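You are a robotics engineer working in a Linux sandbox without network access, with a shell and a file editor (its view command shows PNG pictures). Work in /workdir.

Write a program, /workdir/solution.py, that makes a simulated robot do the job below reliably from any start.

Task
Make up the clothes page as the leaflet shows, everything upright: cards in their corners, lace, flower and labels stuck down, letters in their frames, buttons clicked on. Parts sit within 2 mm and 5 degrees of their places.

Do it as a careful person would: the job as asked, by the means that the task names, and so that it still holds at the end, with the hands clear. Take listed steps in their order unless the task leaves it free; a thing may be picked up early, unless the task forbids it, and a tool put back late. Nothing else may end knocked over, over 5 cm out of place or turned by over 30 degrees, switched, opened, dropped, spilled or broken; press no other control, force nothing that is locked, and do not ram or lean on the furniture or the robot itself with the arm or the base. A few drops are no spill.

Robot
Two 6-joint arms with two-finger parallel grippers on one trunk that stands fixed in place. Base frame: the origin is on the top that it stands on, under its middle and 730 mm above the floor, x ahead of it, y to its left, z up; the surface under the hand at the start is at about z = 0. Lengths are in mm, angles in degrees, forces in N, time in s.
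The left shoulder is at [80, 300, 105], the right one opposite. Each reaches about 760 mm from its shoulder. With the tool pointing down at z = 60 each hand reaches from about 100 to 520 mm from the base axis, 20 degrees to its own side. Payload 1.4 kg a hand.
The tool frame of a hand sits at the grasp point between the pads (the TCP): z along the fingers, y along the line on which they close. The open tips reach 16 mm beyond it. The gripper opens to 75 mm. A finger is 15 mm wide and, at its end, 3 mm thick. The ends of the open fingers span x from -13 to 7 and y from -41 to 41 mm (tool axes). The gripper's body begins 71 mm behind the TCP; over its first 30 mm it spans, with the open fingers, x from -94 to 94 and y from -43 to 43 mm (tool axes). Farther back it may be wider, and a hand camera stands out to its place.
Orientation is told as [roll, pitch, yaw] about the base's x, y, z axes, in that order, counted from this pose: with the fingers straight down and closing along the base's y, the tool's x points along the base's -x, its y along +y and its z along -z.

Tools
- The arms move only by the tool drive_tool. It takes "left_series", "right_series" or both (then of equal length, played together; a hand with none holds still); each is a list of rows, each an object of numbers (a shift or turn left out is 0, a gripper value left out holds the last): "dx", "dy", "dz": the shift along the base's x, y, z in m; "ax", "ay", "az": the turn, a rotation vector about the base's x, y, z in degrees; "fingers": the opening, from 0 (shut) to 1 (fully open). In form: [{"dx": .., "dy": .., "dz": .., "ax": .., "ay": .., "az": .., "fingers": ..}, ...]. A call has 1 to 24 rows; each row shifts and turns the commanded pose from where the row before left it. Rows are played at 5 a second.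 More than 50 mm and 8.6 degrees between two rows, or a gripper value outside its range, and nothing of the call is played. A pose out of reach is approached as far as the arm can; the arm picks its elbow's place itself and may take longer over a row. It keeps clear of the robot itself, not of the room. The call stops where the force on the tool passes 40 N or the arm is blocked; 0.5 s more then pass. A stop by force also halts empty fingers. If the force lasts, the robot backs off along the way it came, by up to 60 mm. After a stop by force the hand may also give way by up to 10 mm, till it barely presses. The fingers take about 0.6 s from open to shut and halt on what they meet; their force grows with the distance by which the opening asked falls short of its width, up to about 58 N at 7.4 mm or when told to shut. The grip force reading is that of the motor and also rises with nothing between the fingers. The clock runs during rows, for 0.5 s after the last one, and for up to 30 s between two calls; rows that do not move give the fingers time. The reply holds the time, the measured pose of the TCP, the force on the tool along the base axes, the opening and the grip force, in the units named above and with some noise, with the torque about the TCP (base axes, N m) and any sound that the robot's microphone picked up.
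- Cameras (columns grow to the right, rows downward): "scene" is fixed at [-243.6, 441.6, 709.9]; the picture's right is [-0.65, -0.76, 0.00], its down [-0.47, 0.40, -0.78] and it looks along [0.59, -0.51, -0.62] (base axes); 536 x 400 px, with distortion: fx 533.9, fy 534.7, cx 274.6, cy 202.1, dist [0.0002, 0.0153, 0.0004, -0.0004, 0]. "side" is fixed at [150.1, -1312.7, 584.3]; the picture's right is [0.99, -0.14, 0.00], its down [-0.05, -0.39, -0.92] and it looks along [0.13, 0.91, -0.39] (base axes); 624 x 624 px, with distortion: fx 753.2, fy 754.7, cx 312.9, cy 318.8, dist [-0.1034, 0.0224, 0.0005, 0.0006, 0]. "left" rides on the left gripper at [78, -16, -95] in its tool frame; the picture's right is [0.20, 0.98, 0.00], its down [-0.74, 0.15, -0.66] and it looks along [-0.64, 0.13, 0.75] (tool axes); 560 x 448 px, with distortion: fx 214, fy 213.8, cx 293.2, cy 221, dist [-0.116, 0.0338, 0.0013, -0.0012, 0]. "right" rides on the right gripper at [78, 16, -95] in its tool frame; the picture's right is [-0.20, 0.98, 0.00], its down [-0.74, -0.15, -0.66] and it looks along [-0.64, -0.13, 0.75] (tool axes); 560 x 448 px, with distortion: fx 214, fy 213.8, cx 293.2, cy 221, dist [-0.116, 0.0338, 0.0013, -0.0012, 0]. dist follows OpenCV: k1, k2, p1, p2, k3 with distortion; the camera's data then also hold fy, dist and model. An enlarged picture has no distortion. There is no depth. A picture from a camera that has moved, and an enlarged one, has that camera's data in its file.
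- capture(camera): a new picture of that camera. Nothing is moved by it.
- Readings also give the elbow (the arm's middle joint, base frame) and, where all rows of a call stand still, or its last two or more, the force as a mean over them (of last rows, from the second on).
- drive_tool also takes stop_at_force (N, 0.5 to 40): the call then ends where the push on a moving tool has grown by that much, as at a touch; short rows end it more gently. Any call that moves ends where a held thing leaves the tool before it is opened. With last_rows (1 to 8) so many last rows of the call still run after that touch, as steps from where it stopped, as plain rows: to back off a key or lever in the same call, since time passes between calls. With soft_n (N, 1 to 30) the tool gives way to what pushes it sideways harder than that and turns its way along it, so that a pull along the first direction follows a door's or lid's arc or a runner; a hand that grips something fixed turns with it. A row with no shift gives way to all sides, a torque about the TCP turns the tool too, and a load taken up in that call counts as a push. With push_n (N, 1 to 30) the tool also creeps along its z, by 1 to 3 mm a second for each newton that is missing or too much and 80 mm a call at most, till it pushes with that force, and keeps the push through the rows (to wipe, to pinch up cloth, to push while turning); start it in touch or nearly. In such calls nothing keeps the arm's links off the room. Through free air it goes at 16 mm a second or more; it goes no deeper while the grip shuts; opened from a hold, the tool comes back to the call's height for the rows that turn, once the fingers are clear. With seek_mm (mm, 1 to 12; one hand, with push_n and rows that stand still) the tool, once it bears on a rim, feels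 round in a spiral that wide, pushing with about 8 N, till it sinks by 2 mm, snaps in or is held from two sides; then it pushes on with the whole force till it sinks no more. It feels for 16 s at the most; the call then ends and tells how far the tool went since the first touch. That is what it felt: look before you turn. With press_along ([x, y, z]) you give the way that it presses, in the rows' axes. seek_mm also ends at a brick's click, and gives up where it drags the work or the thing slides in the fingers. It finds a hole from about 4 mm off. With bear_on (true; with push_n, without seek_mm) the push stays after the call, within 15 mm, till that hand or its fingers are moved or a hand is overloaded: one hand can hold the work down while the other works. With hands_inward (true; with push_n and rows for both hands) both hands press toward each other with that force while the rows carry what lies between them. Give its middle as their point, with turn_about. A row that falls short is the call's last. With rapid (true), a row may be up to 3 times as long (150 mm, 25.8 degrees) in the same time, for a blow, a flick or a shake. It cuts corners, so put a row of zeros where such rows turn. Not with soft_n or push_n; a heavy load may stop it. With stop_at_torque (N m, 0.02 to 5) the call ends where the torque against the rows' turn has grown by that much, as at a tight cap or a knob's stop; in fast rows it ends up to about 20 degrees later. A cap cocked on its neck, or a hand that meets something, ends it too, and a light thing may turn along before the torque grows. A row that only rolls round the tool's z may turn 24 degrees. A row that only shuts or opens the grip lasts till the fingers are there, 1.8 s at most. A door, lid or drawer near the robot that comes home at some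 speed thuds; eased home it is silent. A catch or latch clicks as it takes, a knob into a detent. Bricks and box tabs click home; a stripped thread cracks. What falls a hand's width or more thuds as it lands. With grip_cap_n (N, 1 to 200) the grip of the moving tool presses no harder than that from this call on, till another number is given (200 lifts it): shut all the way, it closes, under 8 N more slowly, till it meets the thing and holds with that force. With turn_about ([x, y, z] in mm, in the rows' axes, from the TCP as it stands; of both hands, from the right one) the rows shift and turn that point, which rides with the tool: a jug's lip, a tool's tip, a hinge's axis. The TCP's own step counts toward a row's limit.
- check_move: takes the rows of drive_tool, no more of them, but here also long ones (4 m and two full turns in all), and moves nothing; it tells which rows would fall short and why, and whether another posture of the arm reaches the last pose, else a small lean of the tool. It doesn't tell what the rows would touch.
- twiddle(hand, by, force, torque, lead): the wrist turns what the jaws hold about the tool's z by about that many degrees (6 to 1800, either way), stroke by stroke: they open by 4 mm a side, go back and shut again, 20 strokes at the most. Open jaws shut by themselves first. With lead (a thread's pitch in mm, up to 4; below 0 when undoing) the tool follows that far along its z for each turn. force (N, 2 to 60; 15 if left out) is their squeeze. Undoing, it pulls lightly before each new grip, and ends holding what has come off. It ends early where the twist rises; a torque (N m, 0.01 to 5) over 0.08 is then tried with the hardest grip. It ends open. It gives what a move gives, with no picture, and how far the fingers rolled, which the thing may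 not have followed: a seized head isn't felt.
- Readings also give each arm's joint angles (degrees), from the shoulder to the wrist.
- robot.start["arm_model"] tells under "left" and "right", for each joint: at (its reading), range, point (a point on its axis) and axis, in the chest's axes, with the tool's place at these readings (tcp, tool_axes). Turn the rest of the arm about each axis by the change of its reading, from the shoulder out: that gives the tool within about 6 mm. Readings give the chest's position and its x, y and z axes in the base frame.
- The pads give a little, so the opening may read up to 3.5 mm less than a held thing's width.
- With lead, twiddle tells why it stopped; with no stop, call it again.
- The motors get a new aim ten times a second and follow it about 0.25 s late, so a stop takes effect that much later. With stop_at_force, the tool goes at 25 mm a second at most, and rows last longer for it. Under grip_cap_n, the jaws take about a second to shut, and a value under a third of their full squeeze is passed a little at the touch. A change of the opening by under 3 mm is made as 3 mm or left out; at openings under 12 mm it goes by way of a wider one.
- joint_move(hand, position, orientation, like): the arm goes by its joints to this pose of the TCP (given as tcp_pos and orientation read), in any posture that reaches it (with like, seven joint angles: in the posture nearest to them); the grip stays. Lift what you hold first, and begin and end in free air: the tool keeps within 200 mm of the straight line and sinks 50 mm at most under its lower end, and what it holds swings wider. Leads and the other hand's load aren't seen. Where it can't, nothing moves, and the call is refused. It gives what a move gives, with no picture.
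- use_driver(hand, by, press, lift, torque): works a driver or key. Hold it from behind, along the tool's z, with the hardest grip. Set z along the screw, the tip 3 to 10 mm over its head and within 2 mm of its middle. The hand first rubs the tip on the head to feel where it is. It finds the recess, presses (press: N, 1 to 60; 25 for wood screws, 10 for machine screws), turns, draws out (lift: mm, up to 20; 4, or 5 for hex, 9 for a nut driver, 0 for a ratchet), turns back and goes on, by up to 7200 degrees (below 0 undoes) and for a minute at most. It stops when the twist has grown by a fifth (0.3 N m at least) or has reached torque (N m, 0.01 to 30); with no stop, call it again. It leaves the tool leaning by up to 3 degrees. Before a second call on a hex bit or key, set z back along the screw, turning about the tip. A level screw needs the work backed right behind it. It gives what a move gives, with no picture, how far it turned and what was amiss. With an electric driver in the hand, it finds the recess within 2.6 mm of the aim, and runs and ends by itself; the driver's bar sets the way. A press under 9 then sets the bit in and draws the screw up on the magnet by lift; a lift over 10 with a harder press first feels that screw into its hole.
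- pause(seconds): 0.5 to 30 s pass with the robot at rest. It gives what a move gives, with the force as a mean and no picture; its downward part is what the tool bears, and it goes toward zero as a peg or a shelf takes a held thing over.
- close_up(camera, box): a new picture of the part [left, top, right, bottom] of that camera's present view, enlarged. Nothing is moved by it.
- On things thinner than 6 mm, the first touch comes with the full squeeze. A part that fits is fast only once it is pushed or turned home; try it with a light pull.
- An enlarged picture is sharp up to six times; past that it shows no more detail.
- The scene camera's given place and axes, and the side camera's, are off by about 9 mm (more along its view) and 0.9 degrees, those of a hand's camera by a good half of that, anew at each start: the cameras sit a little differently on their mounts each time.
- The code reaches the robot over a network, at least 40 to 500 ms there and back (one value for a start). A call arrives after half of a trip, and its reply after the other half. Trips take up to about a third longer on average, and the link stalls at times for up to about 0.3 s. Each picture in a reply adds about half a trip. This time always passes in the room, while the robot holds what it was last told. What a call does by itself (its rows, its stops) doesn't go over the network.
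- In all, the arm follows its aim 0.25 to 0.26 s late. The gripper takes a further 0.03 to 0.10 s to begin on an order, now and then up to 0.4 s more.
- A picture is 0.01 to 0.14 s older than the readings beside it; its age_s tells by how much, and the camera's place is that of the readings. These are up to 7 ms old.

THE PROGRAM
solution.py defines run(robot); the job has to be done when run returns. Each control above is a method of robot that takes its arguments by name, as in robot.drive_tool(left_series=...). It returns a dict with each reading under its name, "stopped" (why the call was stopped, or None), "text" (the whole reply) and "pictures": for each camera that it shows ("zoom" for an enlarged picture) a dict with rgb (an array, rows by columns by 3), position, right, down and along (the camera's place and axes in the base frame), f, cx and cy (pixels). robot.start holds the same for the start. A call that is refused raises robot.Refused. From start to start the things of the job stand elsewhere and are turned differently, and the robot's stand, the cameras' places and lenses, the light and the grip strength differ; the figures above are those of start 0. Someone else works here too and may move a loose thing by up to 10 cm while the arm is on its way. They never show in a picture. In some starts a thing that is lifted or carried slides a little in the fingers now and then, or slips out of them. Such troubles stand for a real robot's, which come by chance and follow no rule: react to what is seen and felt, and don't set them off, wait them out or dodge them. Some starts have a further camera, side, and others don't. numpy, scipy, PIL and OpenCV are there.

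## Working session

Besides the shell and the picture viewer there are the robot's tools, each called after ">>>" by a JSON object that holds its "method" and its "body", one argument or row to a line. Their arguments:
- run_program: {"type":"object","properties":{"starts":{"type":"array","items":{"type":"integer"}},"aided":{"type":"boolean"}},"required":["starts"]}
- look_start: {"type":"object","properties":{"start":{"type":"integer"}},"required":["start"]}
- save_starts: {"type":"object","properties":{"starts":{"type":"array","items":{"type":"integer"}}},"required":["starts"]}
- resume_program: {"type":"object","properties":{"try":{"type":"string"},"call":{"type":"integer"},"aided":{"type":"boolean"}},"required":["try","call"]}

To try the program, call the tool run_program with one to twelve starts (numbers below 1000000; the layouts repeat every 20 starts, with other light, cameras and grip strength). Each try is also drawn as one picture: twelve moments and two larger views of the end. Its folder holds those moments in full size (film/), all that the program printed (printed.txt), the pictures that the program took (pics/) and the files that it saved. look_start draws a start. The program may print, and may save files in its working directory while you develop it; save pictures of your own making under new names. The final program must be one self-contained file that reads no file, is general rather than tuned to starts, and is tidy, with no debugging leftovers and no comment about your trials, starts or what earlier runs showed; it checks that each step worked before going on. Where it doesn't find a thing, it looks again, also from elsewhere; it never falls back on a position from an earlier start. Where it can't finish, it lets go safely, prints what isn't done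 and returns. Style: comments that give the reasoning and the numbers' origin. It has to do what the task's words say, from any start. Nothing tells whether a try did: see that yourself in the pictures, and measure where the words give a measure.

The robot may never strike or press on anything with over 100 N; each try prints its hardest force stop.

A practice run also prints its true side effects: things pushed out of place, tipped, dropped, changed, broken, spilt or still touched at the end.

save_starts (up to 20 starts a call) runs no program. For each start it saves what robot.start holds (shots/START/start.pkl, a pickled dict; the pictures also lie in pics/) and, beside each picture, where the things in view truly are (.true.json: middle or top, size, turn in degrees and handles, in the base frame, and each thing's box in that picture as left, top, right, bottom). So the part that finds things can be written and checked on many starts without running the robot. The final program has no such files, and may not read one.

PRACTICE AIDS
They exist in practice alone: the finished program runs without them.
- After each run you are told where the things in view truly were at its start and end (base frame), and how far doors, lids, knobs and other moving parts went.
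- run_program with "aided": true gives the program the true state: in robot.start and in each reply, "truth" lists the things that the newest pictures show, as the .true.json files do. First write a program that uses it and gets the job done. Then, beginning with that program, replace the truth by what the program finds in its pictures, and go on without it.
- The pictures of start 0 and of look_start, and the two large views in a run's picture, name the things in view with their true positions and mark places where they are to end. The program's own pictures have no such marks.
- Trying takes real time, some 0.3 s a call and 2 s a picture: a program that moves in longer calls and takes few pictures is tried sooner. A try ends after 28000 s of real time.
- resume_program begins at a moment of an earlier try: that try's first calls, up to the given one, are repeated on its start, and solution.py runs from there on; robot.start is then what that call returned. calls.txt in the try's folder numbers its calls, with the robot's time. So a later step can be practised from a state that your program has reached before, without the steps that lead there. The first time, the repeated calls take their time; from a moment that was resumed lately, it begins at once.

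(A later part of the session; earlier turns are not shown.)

View /workdir/v/a.png

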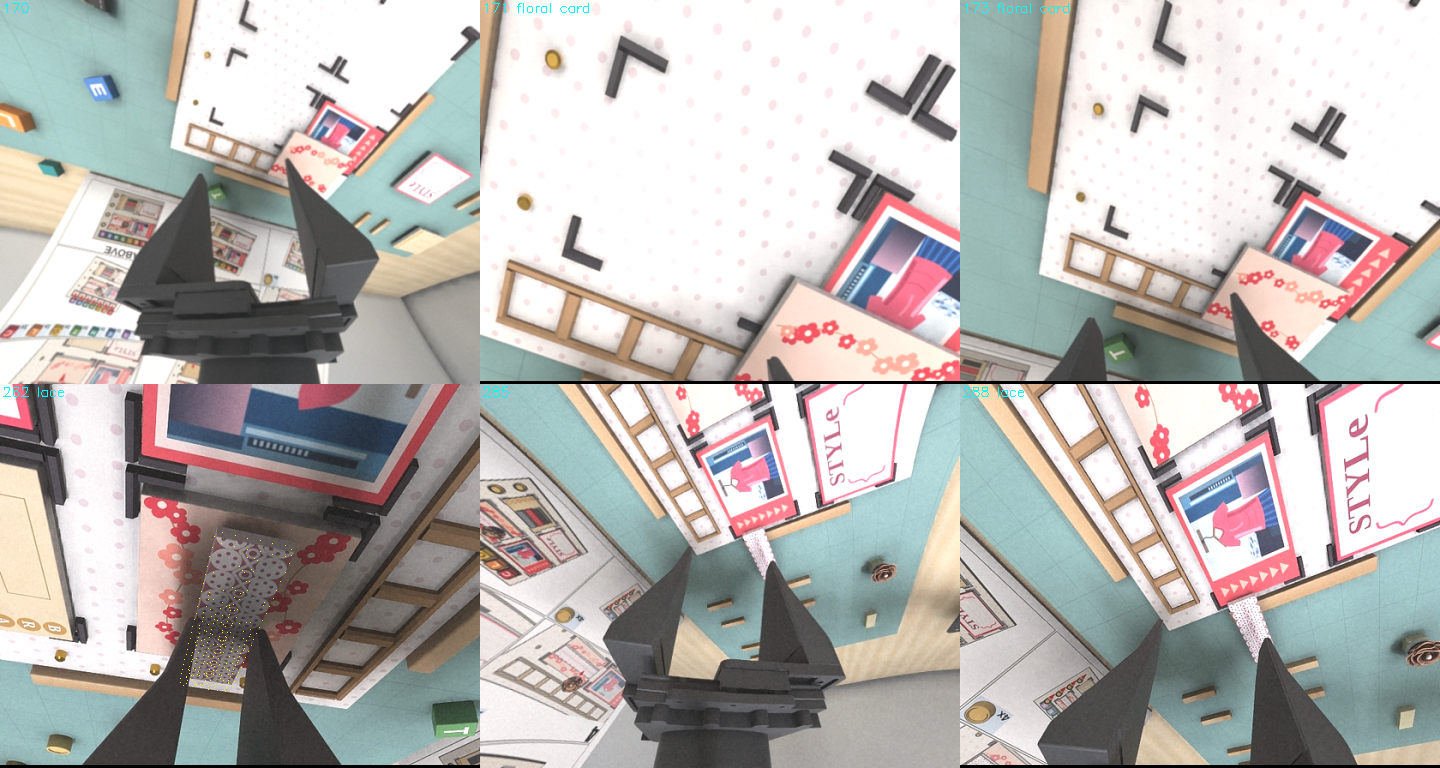

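```bash
cd /workdir && cat src/25_fit.py src/40_room.py src/15_kit.py
```

```text
# ---------------------------------------------------------------------------------------------
# Fitting a part's shape to a picture
# ---------------------------------------------------------------------------------------------

def tint_of(colours):
    """Red and blue against green: the part of a colour that shade leaves alone."""
    return colours[..., [0, 2]] - colours[..., 1:2]


def tint_gap(colours, tint):
    """Distance from a tint, which gloss and deep shade may thin down to two thirds."""
    tints = tint_of(colours)
    strength = np.clip(tints @ tint / max(tint @ tint, 1e-6), 0.65, 1.25)
    return norm(tints - strength[..., None] * tint, axis=-1)


def likeness(colours, tint):
    return np.exp(-0.5 * (tint_gap(colours, tint) / (0.025 + 0.08 * norm(tint))) ** 2)


def contrasts(colours):
    """Channels in which to look for edges; tint counts double, since shadows have none."""
    return np.concatenate([colours.mean(axis=-1, keepdims=True), 2 * tint_of(colours)], axis=-1)


def search_shape(view, part, frames, reach):
    """Slides each of these poses, which share a line of sight, up to `reach` across that line.
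    Gives (score, slid pose) for all, best first: edges must meet edges that run the same way."""
    eye = view.camera[:3, 3]
    sight = frames[0][:3, 3] - eye
    across = unit(np.cross(view.camera[:3, 1], sight))
    screen = pose(eye, np.c_[across, np.cross(unit(sight), across), unit(sight)])
    distance, pitch = norm(sight), min(1.0, part.size.max() / 30)
    slide = int(reach / pitch)
    half = slide + int(0.7 * norm(part.size) / pitch) + 4
    colours, seen = view.sample(apply(screen, sheet([-half * pitch] * 2, [half * pitch] * 2, pitch, distance)))
    seen = cv2.erode(np.uint8(seen), disc(1)) > 0
    down, right = np.gradient(blur(contrasts(colours), 1.0), axis=(0, 1))
    ways = np.arange(12) * np.pi / 12
    steep = np.array([norm(right * np.cos(way) + down * np.sin(way), axis=2) for way in ways], np.float32)
    steep = np.maximum(steep - 1.5 * np.roll(steep, 6, axis=0), 0)
    window = (2 * slide + 1,) * 2
    edginess = sliding_window_view(np.where(seen, steep / (steep + 0.04), 0.2), window, axis=(1, 2))
    smooth = blur(colours, 1.0)
    own = 1 - likeness(smooth, MAT_TINT) if part.is_flat else likeness(smooth, part.tint)
    own = sliding_window_view(np.float32(np.where(seen, own, 0.3)), window)

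    results = []
    for frame in frames:
        # A flat part's print is too fine for this search.
        edges, roles = (part.shape if part.is_flat else part).edges(apply(inverse(frame), eye))
        points, along, out = edges.transpose(1, 0, 2)
        local = apply(inverse(screen) @ frame, [points, points + along, points - 1.3 * out, points + 1.3 * out])
        on, ahead, inside, outside = local[..., :2] / local[..., 2:] * distance / pitch + half - slide + 0.5
        way = np.int32(np.round(np.arctan2(*(ahead - on).T[::-1]) * 12 / np.pi) + 6) % 12
        on, inside, outside = np.int32(np.clip([on, inside, outside], 0, 2 * (half - slide)))[..., ::-1]
        evidence = edginess[way, *on.T]
        if not (part.is_flat and len(part.marks)):
            rim = roles == OUTLINE
            evidence[rim] = (evidence[rim] + own[*inside[rim].T] - own[*outside[rim].T]) / 2
        x, y = cv2.minMaxLoc(evidence.mean(axis=0))[3]
        scale = pitch * norm(frame[:3, 3] - eye) / distance
        frame = moved(frame, screen[:3, :2] @ (x - slide, y - slide) * scale)
        shown = view.reaches(apply(frame, points))
        results.append((evidence[shown, y, x].sum() / max(shown.sum(), 0.65 * len(shown)), frame))
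    return sorted(results, key=lambda result: -result[0])


def measure_edges(view, frame, edges, signed, reach):
    """How far across each of these edges the picture has one, how clear that is (0 for none),
    and whether the place can be seen at all. Signed edges must go from dark to light."""
    points, along, out = edges.transpose(1, 0, 2)
    offsets = np.arange(-reach - 0.6, reach + 0.61, 0.1)
    lines = points[:, None] + offsets[:, None] * out[:, None]
    colours, seen = view.sample(apply(frame, [lines + shift * along[:, None] for shift in (-0.3, 0, 0.3)]))
    slopes = gaussian_filter1d(contrasts(colours.mean(axis=0)), 1.8, axis=1, order=1)
    # A blurred edge lies where the brightness itself is steepest, not its logarithm.
    light = gaussian_filter1d(np.exp(colours.mean(axis=(0, 3))), 1.8, axis=1)
    steep = norm(slopes, axis=2) * light / light.mean(axis=1, keepdims=True)
    steep *= (slopes[..., 0] > 0) | ~np.reshape(signed, (-1, 1))
    index = 6 + (steep * np.exp(-0.5 * (offsets / reach) ** 2))[:, 6:-6].argmax(axis=1)
    rows = np.arange(len(points))
    for _ in range(2):
        index += steep[rows[:, None], index[:, None] + (-1, 0, 1)].argmax(axis=1) - 1
    before, peak, after = (steep[rows, index + k] for k in (-1, 0, 1))
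    found = offsets[index] + 0.05 * (before - after) / np.minimum(before - 2 * peak + after, -1e-9)
    shown = seen[1, rows, index] & view.reaches(apply(frame, points))
    good = shown & (peak >= np.maximum(before, after)) & (peak > 0.008)
    return np.where(good, found, 0), good * peak / (peak + 0.01), shown


def fit_shape(view, part, frame, stiffness, anchor=None):
    """Draws a pose that is within a millimetre or so onto the picture's edges. Gives it with
    the share of its edges that the picture has. `stiffness` ties it to `anchor`."""
    anchor = frame if anchor is None else anchor
    for reach in (1.5, 0.9, 0.6):
        edges, roles = part.edges(apply(inverse(frame), view.camera[:3, 3]))
        # A rounded ridge has no sharp place, and neither has the outline of petals.
        used = roles == PRINT if part.kind == "flower" else (roles != RIDGE) | (part.shape.rounding == 0)
        if not used.any():
            return frame, 0.0
        found, clarity, shown = measure_edges(view, frame, edges[used], roles[used] == PRINT, reach)
        good = clarity > 0
        if good.sum() < 8:
            return frame, 0.0
        points, along, out = edges[used][good].transpose(1, 0, 2)
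        targets = apply(frame, points + found[good, None] * out)
        normals = unit(np.cross(targets - view.camera[:3, 3], along @ frame[:3, :3].T))

        def residuals(trial):
            return ((apply(trial, points) - targets) * normals).sum(axis=1) * clarity[good]
        # Neighbouring points err alike: together they are worth about a dozen.
        frame = robust_fit(residuals, anchor, stiffness * good.sum() / 12, reach / 4, rounds=8, first=frame)
    return frame, (np.abs(residuals(frame)) < 0.3 * clarity[good]).sum() / max(shown.sum(), 0.4 * len(shown))


def learn_print(view, part):
    """Notes the clearest edges of a flat part's print; they tell it from whatever lies behind."""
    pitch, inside = 0.15, part.size[:2] / 2 - 1.2
    grid = sheet(-inside, inside, pitch, part.size[2] / 2)
    outline = fit_shape(view, part.unlettered(), part.pose, firmness([5, 5, 2, 0.5, 0.5, 8]))[0]
    colours, seen = view.sample(apply(outline, grid))
    light = blur(np.exp(colours.mean(axis=2)), 0.25 / pitch)
    slopes = np.dstack([*np.gradient(light, pitch)[::-1], np.zeros_like(light)])
    steep = norm(slopes, axis=2) * cv2.erode(np.uint8(seen), disc(0.5 / pitch), borderValue=0)
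    peaks = (steep == cv2.dilate(steep, disc(np.sqrt(inside.prod()) / 20 / pitch))) & (steep > 0.15 * light)
    across = unit(slopes[peaks])
    marks = np.stack([grid[peaks], np.cross(across, UP), across], axis=1)
    part.marks = marks[np.argsort(-steep[peaks])[:200]]


def read_letter(view, part, frame):
    """Of the eight ways in which a tile fills this outline, the one whose letter the picture
    shows; None if it shows none."""
    points, _, across = part.marks[..., :2].transpose(1, 0, 2)
    # What a slightly wrong pose or a blurred, fatter stroke would do to the edges.
    allowed = np.c_[across, across * points[:, :1], across * points[:, 1:], np.ones(len(points))]
    best, least = None, 0.2
    for flip, turn in itertools.product((0, 180), (0, 90, 180, 270)):
        trial = frame @ pose(axes=rot(flip, 0, 0) @ rot(0, 0, turn))
        if view.facing(trial) > 0.2:
            found, clarity, shown = measure_edges(view, trial, part.marks, True, 1.2)
            good = clarity > 0.6
            if good.mean() > 0.6:
                found -= allowed @ np.linalg.lstsq(np.vstack([allowed[good], np.diag([0, 0, 20, 20, 20, 20, 1])]),
                                                   np.r_[found[good], np.zeros(7)], rcond=None)[0]
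                misfit = np.sqrt(np.mean(np.where(good, np.minimum(abs(found), 0.4), 0.4)[shown] ** 2))
                if misfit < least:
                    best, least = trial, misfit
    return best


# ---------------------------------------------------------------------------------------------
# What the hand must keep clear of
# ---------------------------------------------------------------------------------------------

FULL_OPENING = 75
FINGER_FRONT, FINGER_BACK = 5.7, -6.5    # the flat end of a finger, along the hand's x


def finger(opening, heights):
    """Points on the finger at +y, at these heights over its end. It is a plate with one upright
    edge and one at 45 degrees, 3 mm thick at the end and 24 mm at the root."""
    return np.array([(x, opening / 2 + y, -h) for h in heights
                     for x in np.linspace(FINGER_BACK - h, FINGER_FRONT, 3)
                     for y in (0, np.interp(h, (0, 28, 66), (2.8, 8, 24)))])


def jaws(opening):
    one = finger(opening, (0, 3, 6, 10, 15, 21, 28, 40))
    return np.vstack([one, one * (1, -1, 1)])


# The undersides of the gripper's body, of the camera and of the wrist, in the hand frame.
BODY = np.array([*itertools.product((-94, -60, -27, 6), (-48, -16, 16, 48), (-72,)),
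                 *itertools.product((55, 105), (-40, -13, 13, 40), (-88, -140)),
                 *itertools.product((-100, -44, 12), (-50, 50), (-180,))])


# Height maps of the work place have one cell to the millimetre.
MAP_LOW, MAP_HIGH = np.array([-600, -400]), np.array([640, 400])


def cells(points):
    return np.int32(np.clip(np.asarray(points)[..., :2], MAP_LOW, MAP_HIGH) - MAP_LOW + 0.5)


def under(heights, points):
    at = cells(points)
    return heights[at[..., 1], at[..., 0]]


def headroom(heights, frames, points):
    """For each frame, how far its points could sink before one touches."""
    frames = np.float32(frames).reshape(-1, 4, 4)
    placed = np.float32(points) @ frames[:, :3, :3].transpose(0, 2, 1) + frames[:, None, :3, 3]
    return (placed[..., 2] - under(heights, placed)).min(axis=1)


def grown(heights, margin):
    return cv2.dilate(heights, disc(margin) if margin < 5 else np.ones((2 * margin + 1,) * 2))


class Room:
    """What is known of the work place."""

    def __init__(self, parts):
        self.parts = parts
        self.floor = np.full((MAP_HIGH - MAP_LOW + 1)[::-1], TABLE, np.float32)
        for areas, height in (([MAT_AREA], MAT), ([PAGE_AREA], 0), (STOPS, STOP_HEIGHT), (RIMS, RIM_HEIGHT),
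                              ([bar(stud, 2) for stud in STUDS], STUD_HEIGHT)):
            for low, high in areas:
                cv2.rectangle(self.floor, cells(low), cells(high), height, -1)
        self.fixed = self.floor.copy()
        self.clutter = self.floor.copy()
        self.table = sheet(MAP_LOW, MAP_HIGH, 2, TABLE)
        self.seen, self.bare = np.zeros((2, *self.table.shape[:2]), bool)

    def add(self, corners, height):
        """Enters a thing that stays where it is."""
        top = np.full_like(self.fixed, TABLE)
        cv2.fillConvexPoly(top, cv2.convexHull(cells(corners)), height)
        self.fixed = np.maximum(self.fixed, top)

    def note(self, view):
        """Enters as clutter whatever big patch of the table no picture has shown bare."""
        colours, seen = view.sample(self.table)
        seen &= norm(self.table - view.camera[:3, 3], axis=2) < 420
        self.seen |= seen
        self.bare |= opened(seen & is_bare(blur(colours, 0.7)), 2) > 0
        covered = opened(self.seen & ~self.bare & (self.floor[::2, ::2] == TABLE), 9)
        # Beside the mat that is a crumpled cloth; behind it, the leaflet, leaning back by 30 degrees.
        rise = np.minimum(4 * 2 * cv2.distanceTransform(covered, cv2.DIST_L2, 3), 45)
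        x, y, (end, back) = self.table[..., 0], self.table[..., 1], MAT_AREA[1]
        foot = (covered > 0) & (abs(x) < end) & (y > back) & (y < back + 45)
        if foot.any():
            rise = np.where((x >= x[foot].min()) & (x <= x[foot].max()) & (y > back),
                            1.8 * np.maximum(y - y[foot].min(), 0), rise)
        self.clutter = cv2.resize(np.float32(TABLE + rise), self.floor.shape[::-1])

    def heights(self, without=None):
        """The map with all known parts on it."""
        heights = self.floor.copy()
        for part in self.parts:
            for low, high in () if part.stand is None else part.stand[:2] + STANDS[part.kind]:
                cv2.rectangle(heights, cells(low), cells(high), STAND, -1)
        known = [part.corners() for part in self.parts if part.pose is not None and part is not without]
        for corners in sorted(known, key=lambda points: points[:, 2].max()):
            cv2.fillConvexPoly(heights, cv2.convexHull(cells(corners)), corners[:, 2].max())
        return np.maximum(heights, np.maximum(self.fixed, self.clutter))


# ---------------------------------------------------------------------------------------------
# The kit. Page frame: origin on the page's middle, X to the reader's right, Y away, Z up.
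# Places are those that the leaflet draws; sizes and heights are those of the kit's pieces.
# ---------------------------------------------------------------------------------------------

TABLE, MAT, STAND = -22, -4, 3
MAT_AREA = (-390, -135), (390, 177)
PAGE_AREA = (-101, -101), (101, 101)
STOPS = [((-48, 102), (48, 113)), ((-48, -113), (48, -102)),
         ((102, -48), (113, 48)), ((-113, -48), (-102, 48))]
STOP_HEIGHT, RIM_HEIGHT, STUD_HEIGHT = 5, 2.5, 4
SLOTS = {"outfit": (-57, 26), "floral": (29, 26), "style": (-57, -54), "brands": (29, -54)}
FRAMES = [(x, 80) for x in range(-75, 76, 25)]
STUDS = [(86, y) for y in (46, 6, -34, -74)]
SIGNS = np.array([(1, 1), (-1, 1), (-1, -1), (1, -1)])


def bar(middle, half):
    return np.subtract(middle, half), np.add(middle, half)


# The legs of the photo corners, and the walls of the letter frames.
RIMS = ([bar(slot + sign * offset, half) for slot in SLOTS.values() for sign in SIGNS
         for offset, half in (((40, 25), (1.3, 7)), ((34.5, 30.5), (7, 1.3)))]
        + [bar(frame + sign * np.array(offset), half) for frame in FRAMES for sign in (1, -1)
           for offset, half in (((11, 0), (1.3, 12)), ((0, 11), (12, 1.3)))])

# The blocks on which the parts are laid out, from each part's middle.
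STANDS = {"card": [bar((x, 0), (4, 18)) for x in (-22, 22)], "lace": [bar((0, 0), (18, 7))],
          "flower": [bar((0, 0), 10)], "label": [bar((0, 0), (10, 8))]}

# The page's polka dots: 23 rows, every other one shifted by half a step.
DOT_PITCH = 8.989
DOTS = np.array([(x, 99.16 - DOT_PITCH * row, 0) for row in range(23)
                 for x in np.arange(-92.39 - DOT_PITCH / 2 * (row % 2), 99, DOT_PITCH)])
DOT_TREE = cKDTree(DOTS)

# The mat's 25 mm grid, which is printed a little unevenly, as bars between its crossings:
# middle, way along, way across.
GRID_X = np.arange(-375, 376, 25) + np.resize([0.13, 0.25, 0.37, -0.23, -0.11, 0.01], 31)
GRID_Y = np.arange(-129, 172, 25) - np.array([-3, 20, 6, 28, 9, 32, 16, 0, 23, 41, 26, 6, 25]) / 100
GRID = np.array([((x, y + 12.5, MAT), (0, 1, 0), (1, 0, 0)) for x in GRID_X for y in GRID_Y[:-1]]
                + [((x + 12.5, y, MAT), (1, 0, 0), (0, 1, 0)) for x in GRID_X[:-1] for y in GRID_Y])
GRID = GRID[abs(GRID[:, 0]).max(axis=1) > 115]
```

```bash
cd /workdir && sed -n 1,110p src/20_view.py; cat dev/exp24.py; ./sm 024 40 | head -90
```

```text
# ---------------------------------------------------------------------------------------------
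# Pictures
# ---------------------------------------------------------------------------------------------

BLACK = 5          # added to pixel values, so that grain in the dark does not pass for colour
FEWEST_DOTS, FEWEST_BARS = 8, 10


def read_pose(reply, side):
    turn = Rotation.from_euler("xyz", reply[side + "_orientation"], degrees=True)
    return pose(reply[side + "_tcp_pos"], turn.as_matrix() @ np.diag([-1.0, 1, -1]))


def camera_pose(picture):
    axes = np.c_[picture["right"], picture["down"], picture["along"]]
    return pose(picture["position"], rot(turn_of(axes)))


def blur(image, sigma):
    return cv2.GaussianBlur(image, (0, 0), sigma)


def disc(radius):
    return cv2.getStructuringElement(cv2.MORPH_ELLIPSE, (2 * int(round(radius)) + 1,) * 2)


def sheet(low, high, pitch, height=0.0):
    """A level grid of points, indexed [y, x]."""
    x, y = np.meshgrid(*(np.arange(a, b + pitch / 2, pitch) for a, b in zip(low, high)))
    return np.dstack([x, y, np.full(x.shape, height)])


class View:
    """A picture with its lens and its camera's pose in the page frame."""

    def __init__(self, picture, camera):
        self.rgb = np.ascontiguousarray(picture["rgb"])
        self.size = np.array(self.rgb.shape[1::-1])
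        self.focal = np.array([picture["f"], picture.get("fy", picture["f"])], float)
        # The robot counts from the first pixel's corner, OpenCV from its middle.
        self.centre = np.array([picture["cx"], picture["cy"]]) - 0.5
        self.distortion = np.array(picture.get("dist", np.zeros(5)), float)
        self.camera = camera
        self.clear = np.ones(self.rgb.shape[:2], np.uint8)
        self.white = np.ones(3, np.float32)
        self.relief = None
        self.ties = 1e-3 * np.eye(6)      # how firmly the camera's pose is known
        self.dots = self.bars = 0

    def project(self, points, camera=None):
        camera = self.camera if camera is None else camera
        local = (np.asarray(points, float) - camera[:3, 3]) @ camera[:3, :3]
        flat = np.clip(local[..., :2] / np.maximum(local[..., 2:], 1), -8, 8)
        if self.distortion.any():
            k1, k2, p1, p2, k3 = self.distortion
            x, y = flat[..., 0], flat[..., 1]
            r2 = x * x + y * y
            gain = 1 + r2 * (k1 + r2 * (k2 + r2 * k3))
            flat = np.stack([x * gain + 2 * p1 * x * y + p2 * (r2 + 2 * x * x),
                             y * gain + p1 * (r2 + 2 * y * y) + 2 * p2 * x * y], -1)
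        return np.clip(flat * self.focal + self.centre, -9999, 9999)

    def rays(self, pixels):
        """Directions in the page frame in which these pixels look."""
        flat = (np.asarray(pixels, float).reshape(-1, 1, 2) - self.centre) / self.focal
        flat = cv2.undistortPointsIter(flat, np.eye(3), self.distortion, None, None, (3, 40, 1e-9))
        return np.c_[flat[:, 0], np.ones(len(flat))] @ self.camera[:3, :3].T

    def on_level(self, pixels, height):
        rays = self.rays(pixels)
        return self.camera[:3, 3] + rays * (height - self.camera[2, 3]) / np.minimum(rays[:, 2:], -0.01)

    @staticmethod
    def at(image, pixels):
        grid = np.float32(pixels).reshape(-1, pixels.shape[-2], 2)
        values = cv2.remap(image, grid, None, cv2.INTER_LINEAR)
        return values.reshape(pixels.shape[:-1] + image.shape[2:])

    def colours(self, pixels):
        """Log colours against the page's white, in which a shadow only adds a constant; and
        whether each pixel shows the room rather than the gripper."""
        values = np.log((self.at(self.rgb, pixels).astype(np.float32) + BLACK) / self.white)
        return values, self.at(self.clear, pixels) > 0

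    def sample(self, points):
        return self.colours(self.project(points))

    def reaches(self, points):
        """Whether the camera sees these points past the low things that stand before them."""
        path = points + np.array([2.5, 4, 7, 11, 16, 22])[:, None, None] * unit(self.camera[:3, 3] - points)
        return (under(self.relief, path) < path[..., 2] + 0.3).all(axis=0)

    def facing(self, frame):
        """Cosine of the angle between a frame's z and the way to the camera."""
        return unit(apply(inverse(frame), self.camera[:3, 3]))[2]


# ---------------------------------------------------------------------------------------------
# The page's polka dots tell where a camera is
# ---------------------------------------------------------------------------------------------

def find_dots(view, reach):
    """Pixels of all that looks like a dot within `reach` of the page's supposed middle."""
    pitch = 0.4
    grid = sheet((-reach, -reach), (reach, reach), pitch)
    colours, seen = view.sample(grid)
    # Pink ink takes away green and blue, by about a fifth; anything darker is an edge.
    ink = 0.6 * colours[..., 1] + 0.4 * colours[..., 2]

# dev: drop each part once on its way, on purpose, to exercise the recovery
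import os
_S=int(os.path.basename(os.getcwd()).split('start')[1]); _R=np.random.default_rng(_S); _D=set(); _put=Handling.put
def put(s):
    p,h=s.part,s.hand
    if p.name in _D or _R.random()>.7: return _put(s)
    _D.add(p.name); a=h.frame(); b=raised(s.move.target@s.move.grasp,HOVER)
    most=1 if not p.base or (_S%4==0 and p.kind=='label') else max(0,(abs(a[0,3])-105-p.size[0]/2)/abs(a[0,3]-b[0,3]))
    f=_R.uniform(0,most); g=moved(a,gap(a,b)*f+np.r_[_R.normal(0,8,2),0,0,0,_R.normal(0,6)])
    h.travel(g if h.model.spare([g])[0]>2 else moved(a,gap(a,b)*f)); h.open(min(75,h.opening+8)); h.open(0); say('## DROP',p.name,h.frame()[:3,3])
    raise Mishap('dropped')
Handling.put=put
def make_up(s):
    for _, parts in itertools.groupby(s.parts[:9], lambda part: part.kind):
        for part in list(parts) * 2:
            if not part.done and (part.base is None or part.base.done): s.place(part)
Job.make_up=make_up; MAXCALLS[0]=900
== 024_start60 moves 25
130 DROP outfit card [-200. 100.8 33.2]
132 outfit card: dropped
171 DROP floral card [29.5 20.9 40.3]
173 floral card: dropped
213 DROP style card [-199.5 14.8 39.4]
215 style card: dropped
260 DROP brands card [-135.7 29.4 35.3]
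262 brands card: dropped
284 brands card: it sits so in the fingers that they would touch down first
328 DROP lace [-227.3 -70.2 40.1]
330 lace: dropped
413 DROP grey label [121.4 -29.6 39.6]
415 grey label: dropped
423 x3 grey label: it is not where it was seen
460 grey label: it sits so in the fingers that they would touch down first
509 DROP red label [281.2 -12.3 34.7]
511 red label: dropped
519 red label: it is not where it was seen
581 DROP black label [ 90.2 -27.9 38.2]
583 black label: dropped
645 OVER ['letter C', 'letter L', 'letter O', 'letter T', 'letter H', 'letter E', 'letter S', 'butto
646 Not done: letter C, letter L, letter O, letter T, letter H, letter E, letter S, button 1, button
== 024_start61 moves 15
129 DROP outfit card [-96.2 36.6 33.2]
131 outfit card: dropped
258 lace: (left hand): the held thing left the tool
308 DROP flower [-169.7 -59.3 40.8]
310 flower: dropped
352 DROP grey label [252.1 0.5 38.5]
354 grey label: dropped
398 DROP red label [302.7 -11. 37. ]
400 red label: dropped
444 DROP black label [172.1 -19.4 37.6]
446 black label: dropped
484 OVER ['letter C', 'letter L', 'letter O', 'letter T', 'letter H', 'letter E', 'letter S', 'butto
485 Not done: letter C, letter L, letter O, letter T, letter H, letter E, letter S, button 1, button
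== 024_start62 moves 14
133 DROP outfit card [-98.6 44.5 31.6]
135 outfit card: dropped
218 DROP style card [-88.8 -62.6 37.2]
220 style card: dropped
269 DROP brands card [-256.3 89. 32.9]
271 brands card: dropped
320 DROP lace [-240.4 -59.6 38.6]
322 lace: dropped
380 DROP flower [-147.3 -52.8 44.5]
382 flower: dropped
427 DROP grey label [198.9 -4.7 37.5]
429 grey label: dropped
571 x2 FAILED grey label None
791 OVER ['grey label', 'letter C', 'letter L', 'letter O', 'letter T', 'letter H', 'letter E', 'let
if N[0]>MAXCALLS[0]: raise RuntimeError('too many calls')
RuntimeError: too many calls
== 024_start63 moves 12
124 DROP outfit card [-75.5 25.7 33.8]
126 outfit card: dropped
135 outfit card: it is not where it was seen
175 DROP floral card [-199. 29.1 37.9]
177 floral card: dropped
185 x7 floral card: it is not where it was seen
233 FAILED floral card [-228.9 5.7 1.4 -0.1 0. 13.6]
312 FAILED style card None
326 DROP brands card [-160.9 19. 35.4]
328 brands card: dropped
403 FAILED brands card None
480 FAILED floral card None
557 FAILED style card None
634 FAILED brands card None
644 OVER ['floral card', 'style card', 'brands card', 'lace', 'flower', 'grey label', 'red label', '
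722 FAILED floral card None
799 FAILED style card None
876 FAILED brands card None
if N[0]>MAXCALLS[0]: raise RuntimeError('too many calls')
RuntimeError: too many calls
== 024_start64 moves 15
158 DROP floral card [-300.6 22.2 38.8]
160 floral card: dropped
234 DROP brands card [-281. 91. 35.5]
236 brands card: dropped
280 DROP lace [-308.6 -75.4 39. ]
282 lace: dropped
353 DROP grey label [115.5 -26.4 39.2]
355 grey label: dropped
387 FAILED grey label [ 2.1 -0.7 -0. 0. -0. 0. ]
400 DROP red label [ 61.5 -53.2 39.3]
402 red label: dropped
448 DROP black label [ 27.4 -82.1 39.2]
450 black label: dropped
483 FAILED black label [ 1.9 1.2 -0. 0. -0. -0.3]
```

```bash
cd /workdir && ./lg 024_start63 124 200 "watch|lower|press|shut" | head -24; echo; ./lg 024_start65 166 190 "watch|lower|press|shut"| head -10; echo; ./lg 024_start60 413 445 "watch|lower|press|shut"| head -16; cat src/10_geometry.py | sed -n 40,90p
```

```text
 124 ## DROP outfit card [-75.5 25.7 33.8]
 126 ## outfit card: dropped
 129 id outfit card [-73.4 26.4 10] 8 -> [-73.9 27.5 2.6 0 0.1 7] True d37 b0
 130 MOVE outfit card right tilt 20 20 idx 0 1 11 0 skew [0 0] slack 6.0 6.0 final
 133 track outfit card [-0.4 -0.5 0 0 0 0.8] 0.41 d77 b0
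 135 ## outfit card: it is not where it was seen
 139 id outfit card [-73.9 27.5 2.6] 8 -> [-73.8 27.3 5.2 -0.1 4.2 7.1] True d52 b0
 140 MOVE outfit card left tilt -4 0 idx 1 3 7 0 skew [0 0] slack 6.0 6.0 final
 162 id outfit card [-57.1 25.8 2.1] 8 -> [-57.2 25.8 2.4 -1.1 0.5 -0.1] True d62 b0
 162 PLACED outfit card [-0.2 -0.2 0 0 0 -0.1] t 198.8
 165 id floral card [-329.8 15.8 5.5] 8 -> [-329.7 16.4 5.5 -0.2 0 0] True d0 b14
 165 MOVE floral card left tilt 0 0 idx 1 3 7 0 skew [0 0] slack 6.0 6.0 final
 175 ## DROP floral card [-199 29.1 37.9]
 177 ## floral card: dropped
 180 id floral card [-197.5 29.8 11.4] 8 -> [-199.4 31.1 3.9 0 0 14.3] True d0 b0
 180 MOVE floral card left tilt 0 0 idx 1 3 7 0 skew [0 0] slack 6.0 6.0 final
 183 track floral card [-0.1 0.9 0 0 0 0.2] 0.27 d11 b42
 185 ## floral card: it is not where it was seen
 188 id floral card [-199.4 31.1 3.9] 8 -> [-197.6 32.1 4 -0.1 -0.1 14.1] True d0 b0
 188 MOVE floral card left tilt 0 0 idx 1 3 7 0 skew [0 0] slack 6.0 6.0 final
 191 track floral card [0.4 0.6 0 0 0 0.2] 0.45 d13 b41
 193 ## floral card: it is not where it was seen
 196 id floral card [-197.6 32.1 4] 8 -> [-198.3 31.4 4.6 -1 -0.5 14.3] True d0 b0
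 196 MOVE floral card left tilt 0 0 idx 1 3 7 0 skew [0 0] slack 6.0 6.0 final

 168 ## DROP floral card [-278.7 6.2 37.6]
 170 ## floral card: dropped
 173 id floral card [-278.7 6.6 6] 8 -> [-281 7.2 1.7 -1.5 -3.7 0.9] True d0 b36
 173 MOVE floral card left tilt 14 10 idx 1 3 9 0 skew [0 0] slack 6.0 6.0 final
 176 track floral card [1.8 -0.9 0 0 0.1 -0.3] 0.27 d0 b41
 178 ## floral card: it is not where it was seen
 181 id floral card [-281 7.2 1.7] 8 -> [-278.8 8.2 1.8 -1.3 -4 0.9] True d0 b15
 181 MOVE floral card left tilt 14 10 idx 1 3 9 0 skew [0 0] slack 6.0 6.0 final
 184 track floral card [-0.3 1 0 0 -0.1 0.2] 0.27 d0 b44
 186 ## floral card: it is not where it was seen

 413 ## DROP grey label [121.4 -29.6 39.6]
 415 ## grey label: dropped
 418 id grey label [121.4 -27.8 6] 8 -> [120.9 -24.5 -1 0 0.1 -0.4] True d11 b0
 418 MOVE grey label right tilt 10 10 idx 0 1 9 9 skew [0 0] slack 6.0 6.0 final
 421 track grey label [0.3 -1.1 0 0 0 -1.2] 0.41 d45 b35
 423 ## grey label: it is not where it was seen
 426 id grey label [120.9 -24.5 -1] 8 -> [124.5 -24.3 -1 0 0 -0.2] True d8 b0
 426 MOVE grey label right tilt 10 10 idx 0 1 9 0 skew [0 0] slack 6.0 6.0 final
 429 track grey label [-0.2 -1.4 0 0 0 -0.3] 0.44 d40 b35
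 431 ## grey label: it is not where it was seen
 434 id grey label [124.5 -24.3 -1] 8 -> [122.2 -23.8 -1 0 0 -0.5] True d0 b0
 434 MOVE grey label right tilt 25 25 idx 0 1 12 3 skew [0 0] slack 6.0 6.0 final
 437 track grey label [-0.7 -0.6 0 0 0 2.4] 0.42 d36 b28
 439 ## grey label: it is not where it was seen
 442 id grey label [122.2 -23.8 -1] 8 -> [120.7 -24.5 -1 0 0.1 -0.4] True d0 b0
 442 MOVE grey label right tilt 10 10 idx 0 1 9 9 skew [0 0] slack 6.0 6.0 final
    return pose(frame[:3, 3] + np.asarray(step[:3]), axes)


def raised(frame, height):
    return moved(frame, (0, 0, height))


def gap(frame, goal):
    """The step for which moved(frame, step) is the goal."""
    return np.r_[goal[:3, 3] - frame[:3, 3], turn_of(goal[:3, :3] @ frame[:3, :3].T)]


def cross_matrix(v):
    return np.array([[0, -v[2], v[1]], [v[2], 0, -v[0]], [-v[1], v[0], 0.0]])


def firmness(doubts, axes=np.eye(3)):
    """Inverse covariance of a pose that is unsure by so much along and about these axes."""
    both = np.kron(np.eye(2), axes)
    return both @ np.diag(np.array(doubts, float) ** -2) @ both.T


def linearised(residuals, frame, scale):
    """How firmly residuals fix a pose (an inverse covariance), and how they pull at it.
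    Those beyond `scale` fade out (Cauchy weights)."""
    now = residuals(frame)
    slopes = np.array([residuals(moved(frame, step)) - now for step in 0.01 * np.eye(6)]) / 0.01
    weighted = slopes / (scale ** 2 + now ** 2)
    return weighted @ slopes.T, -weighted @ now


def robust_fit(residuals, start, stiffness, scale, rounds=6, first=None):
    """Gauss-Newton fit of a pose, which `stiffness`, an inverse covariance, ties to `start`."""
    step = np.zeros(6) if first is None else gap(start, first)
    for _ in range(rounds):
        firm, pull = linearised(residuals, moved(start, step), scale)
        change = np.linalg.solve(firm + stiffness, pull - stiffness @ step)
        step += change
        if np.abs(change).max() < 0.01:
            break
    return moved(start, step)


def apart(one, other):
    """How far apart two poses are in plan; infinite if one is unknown."""
    return np.inf if one is None or other is None else norm((one - other)[:2, 3])
```

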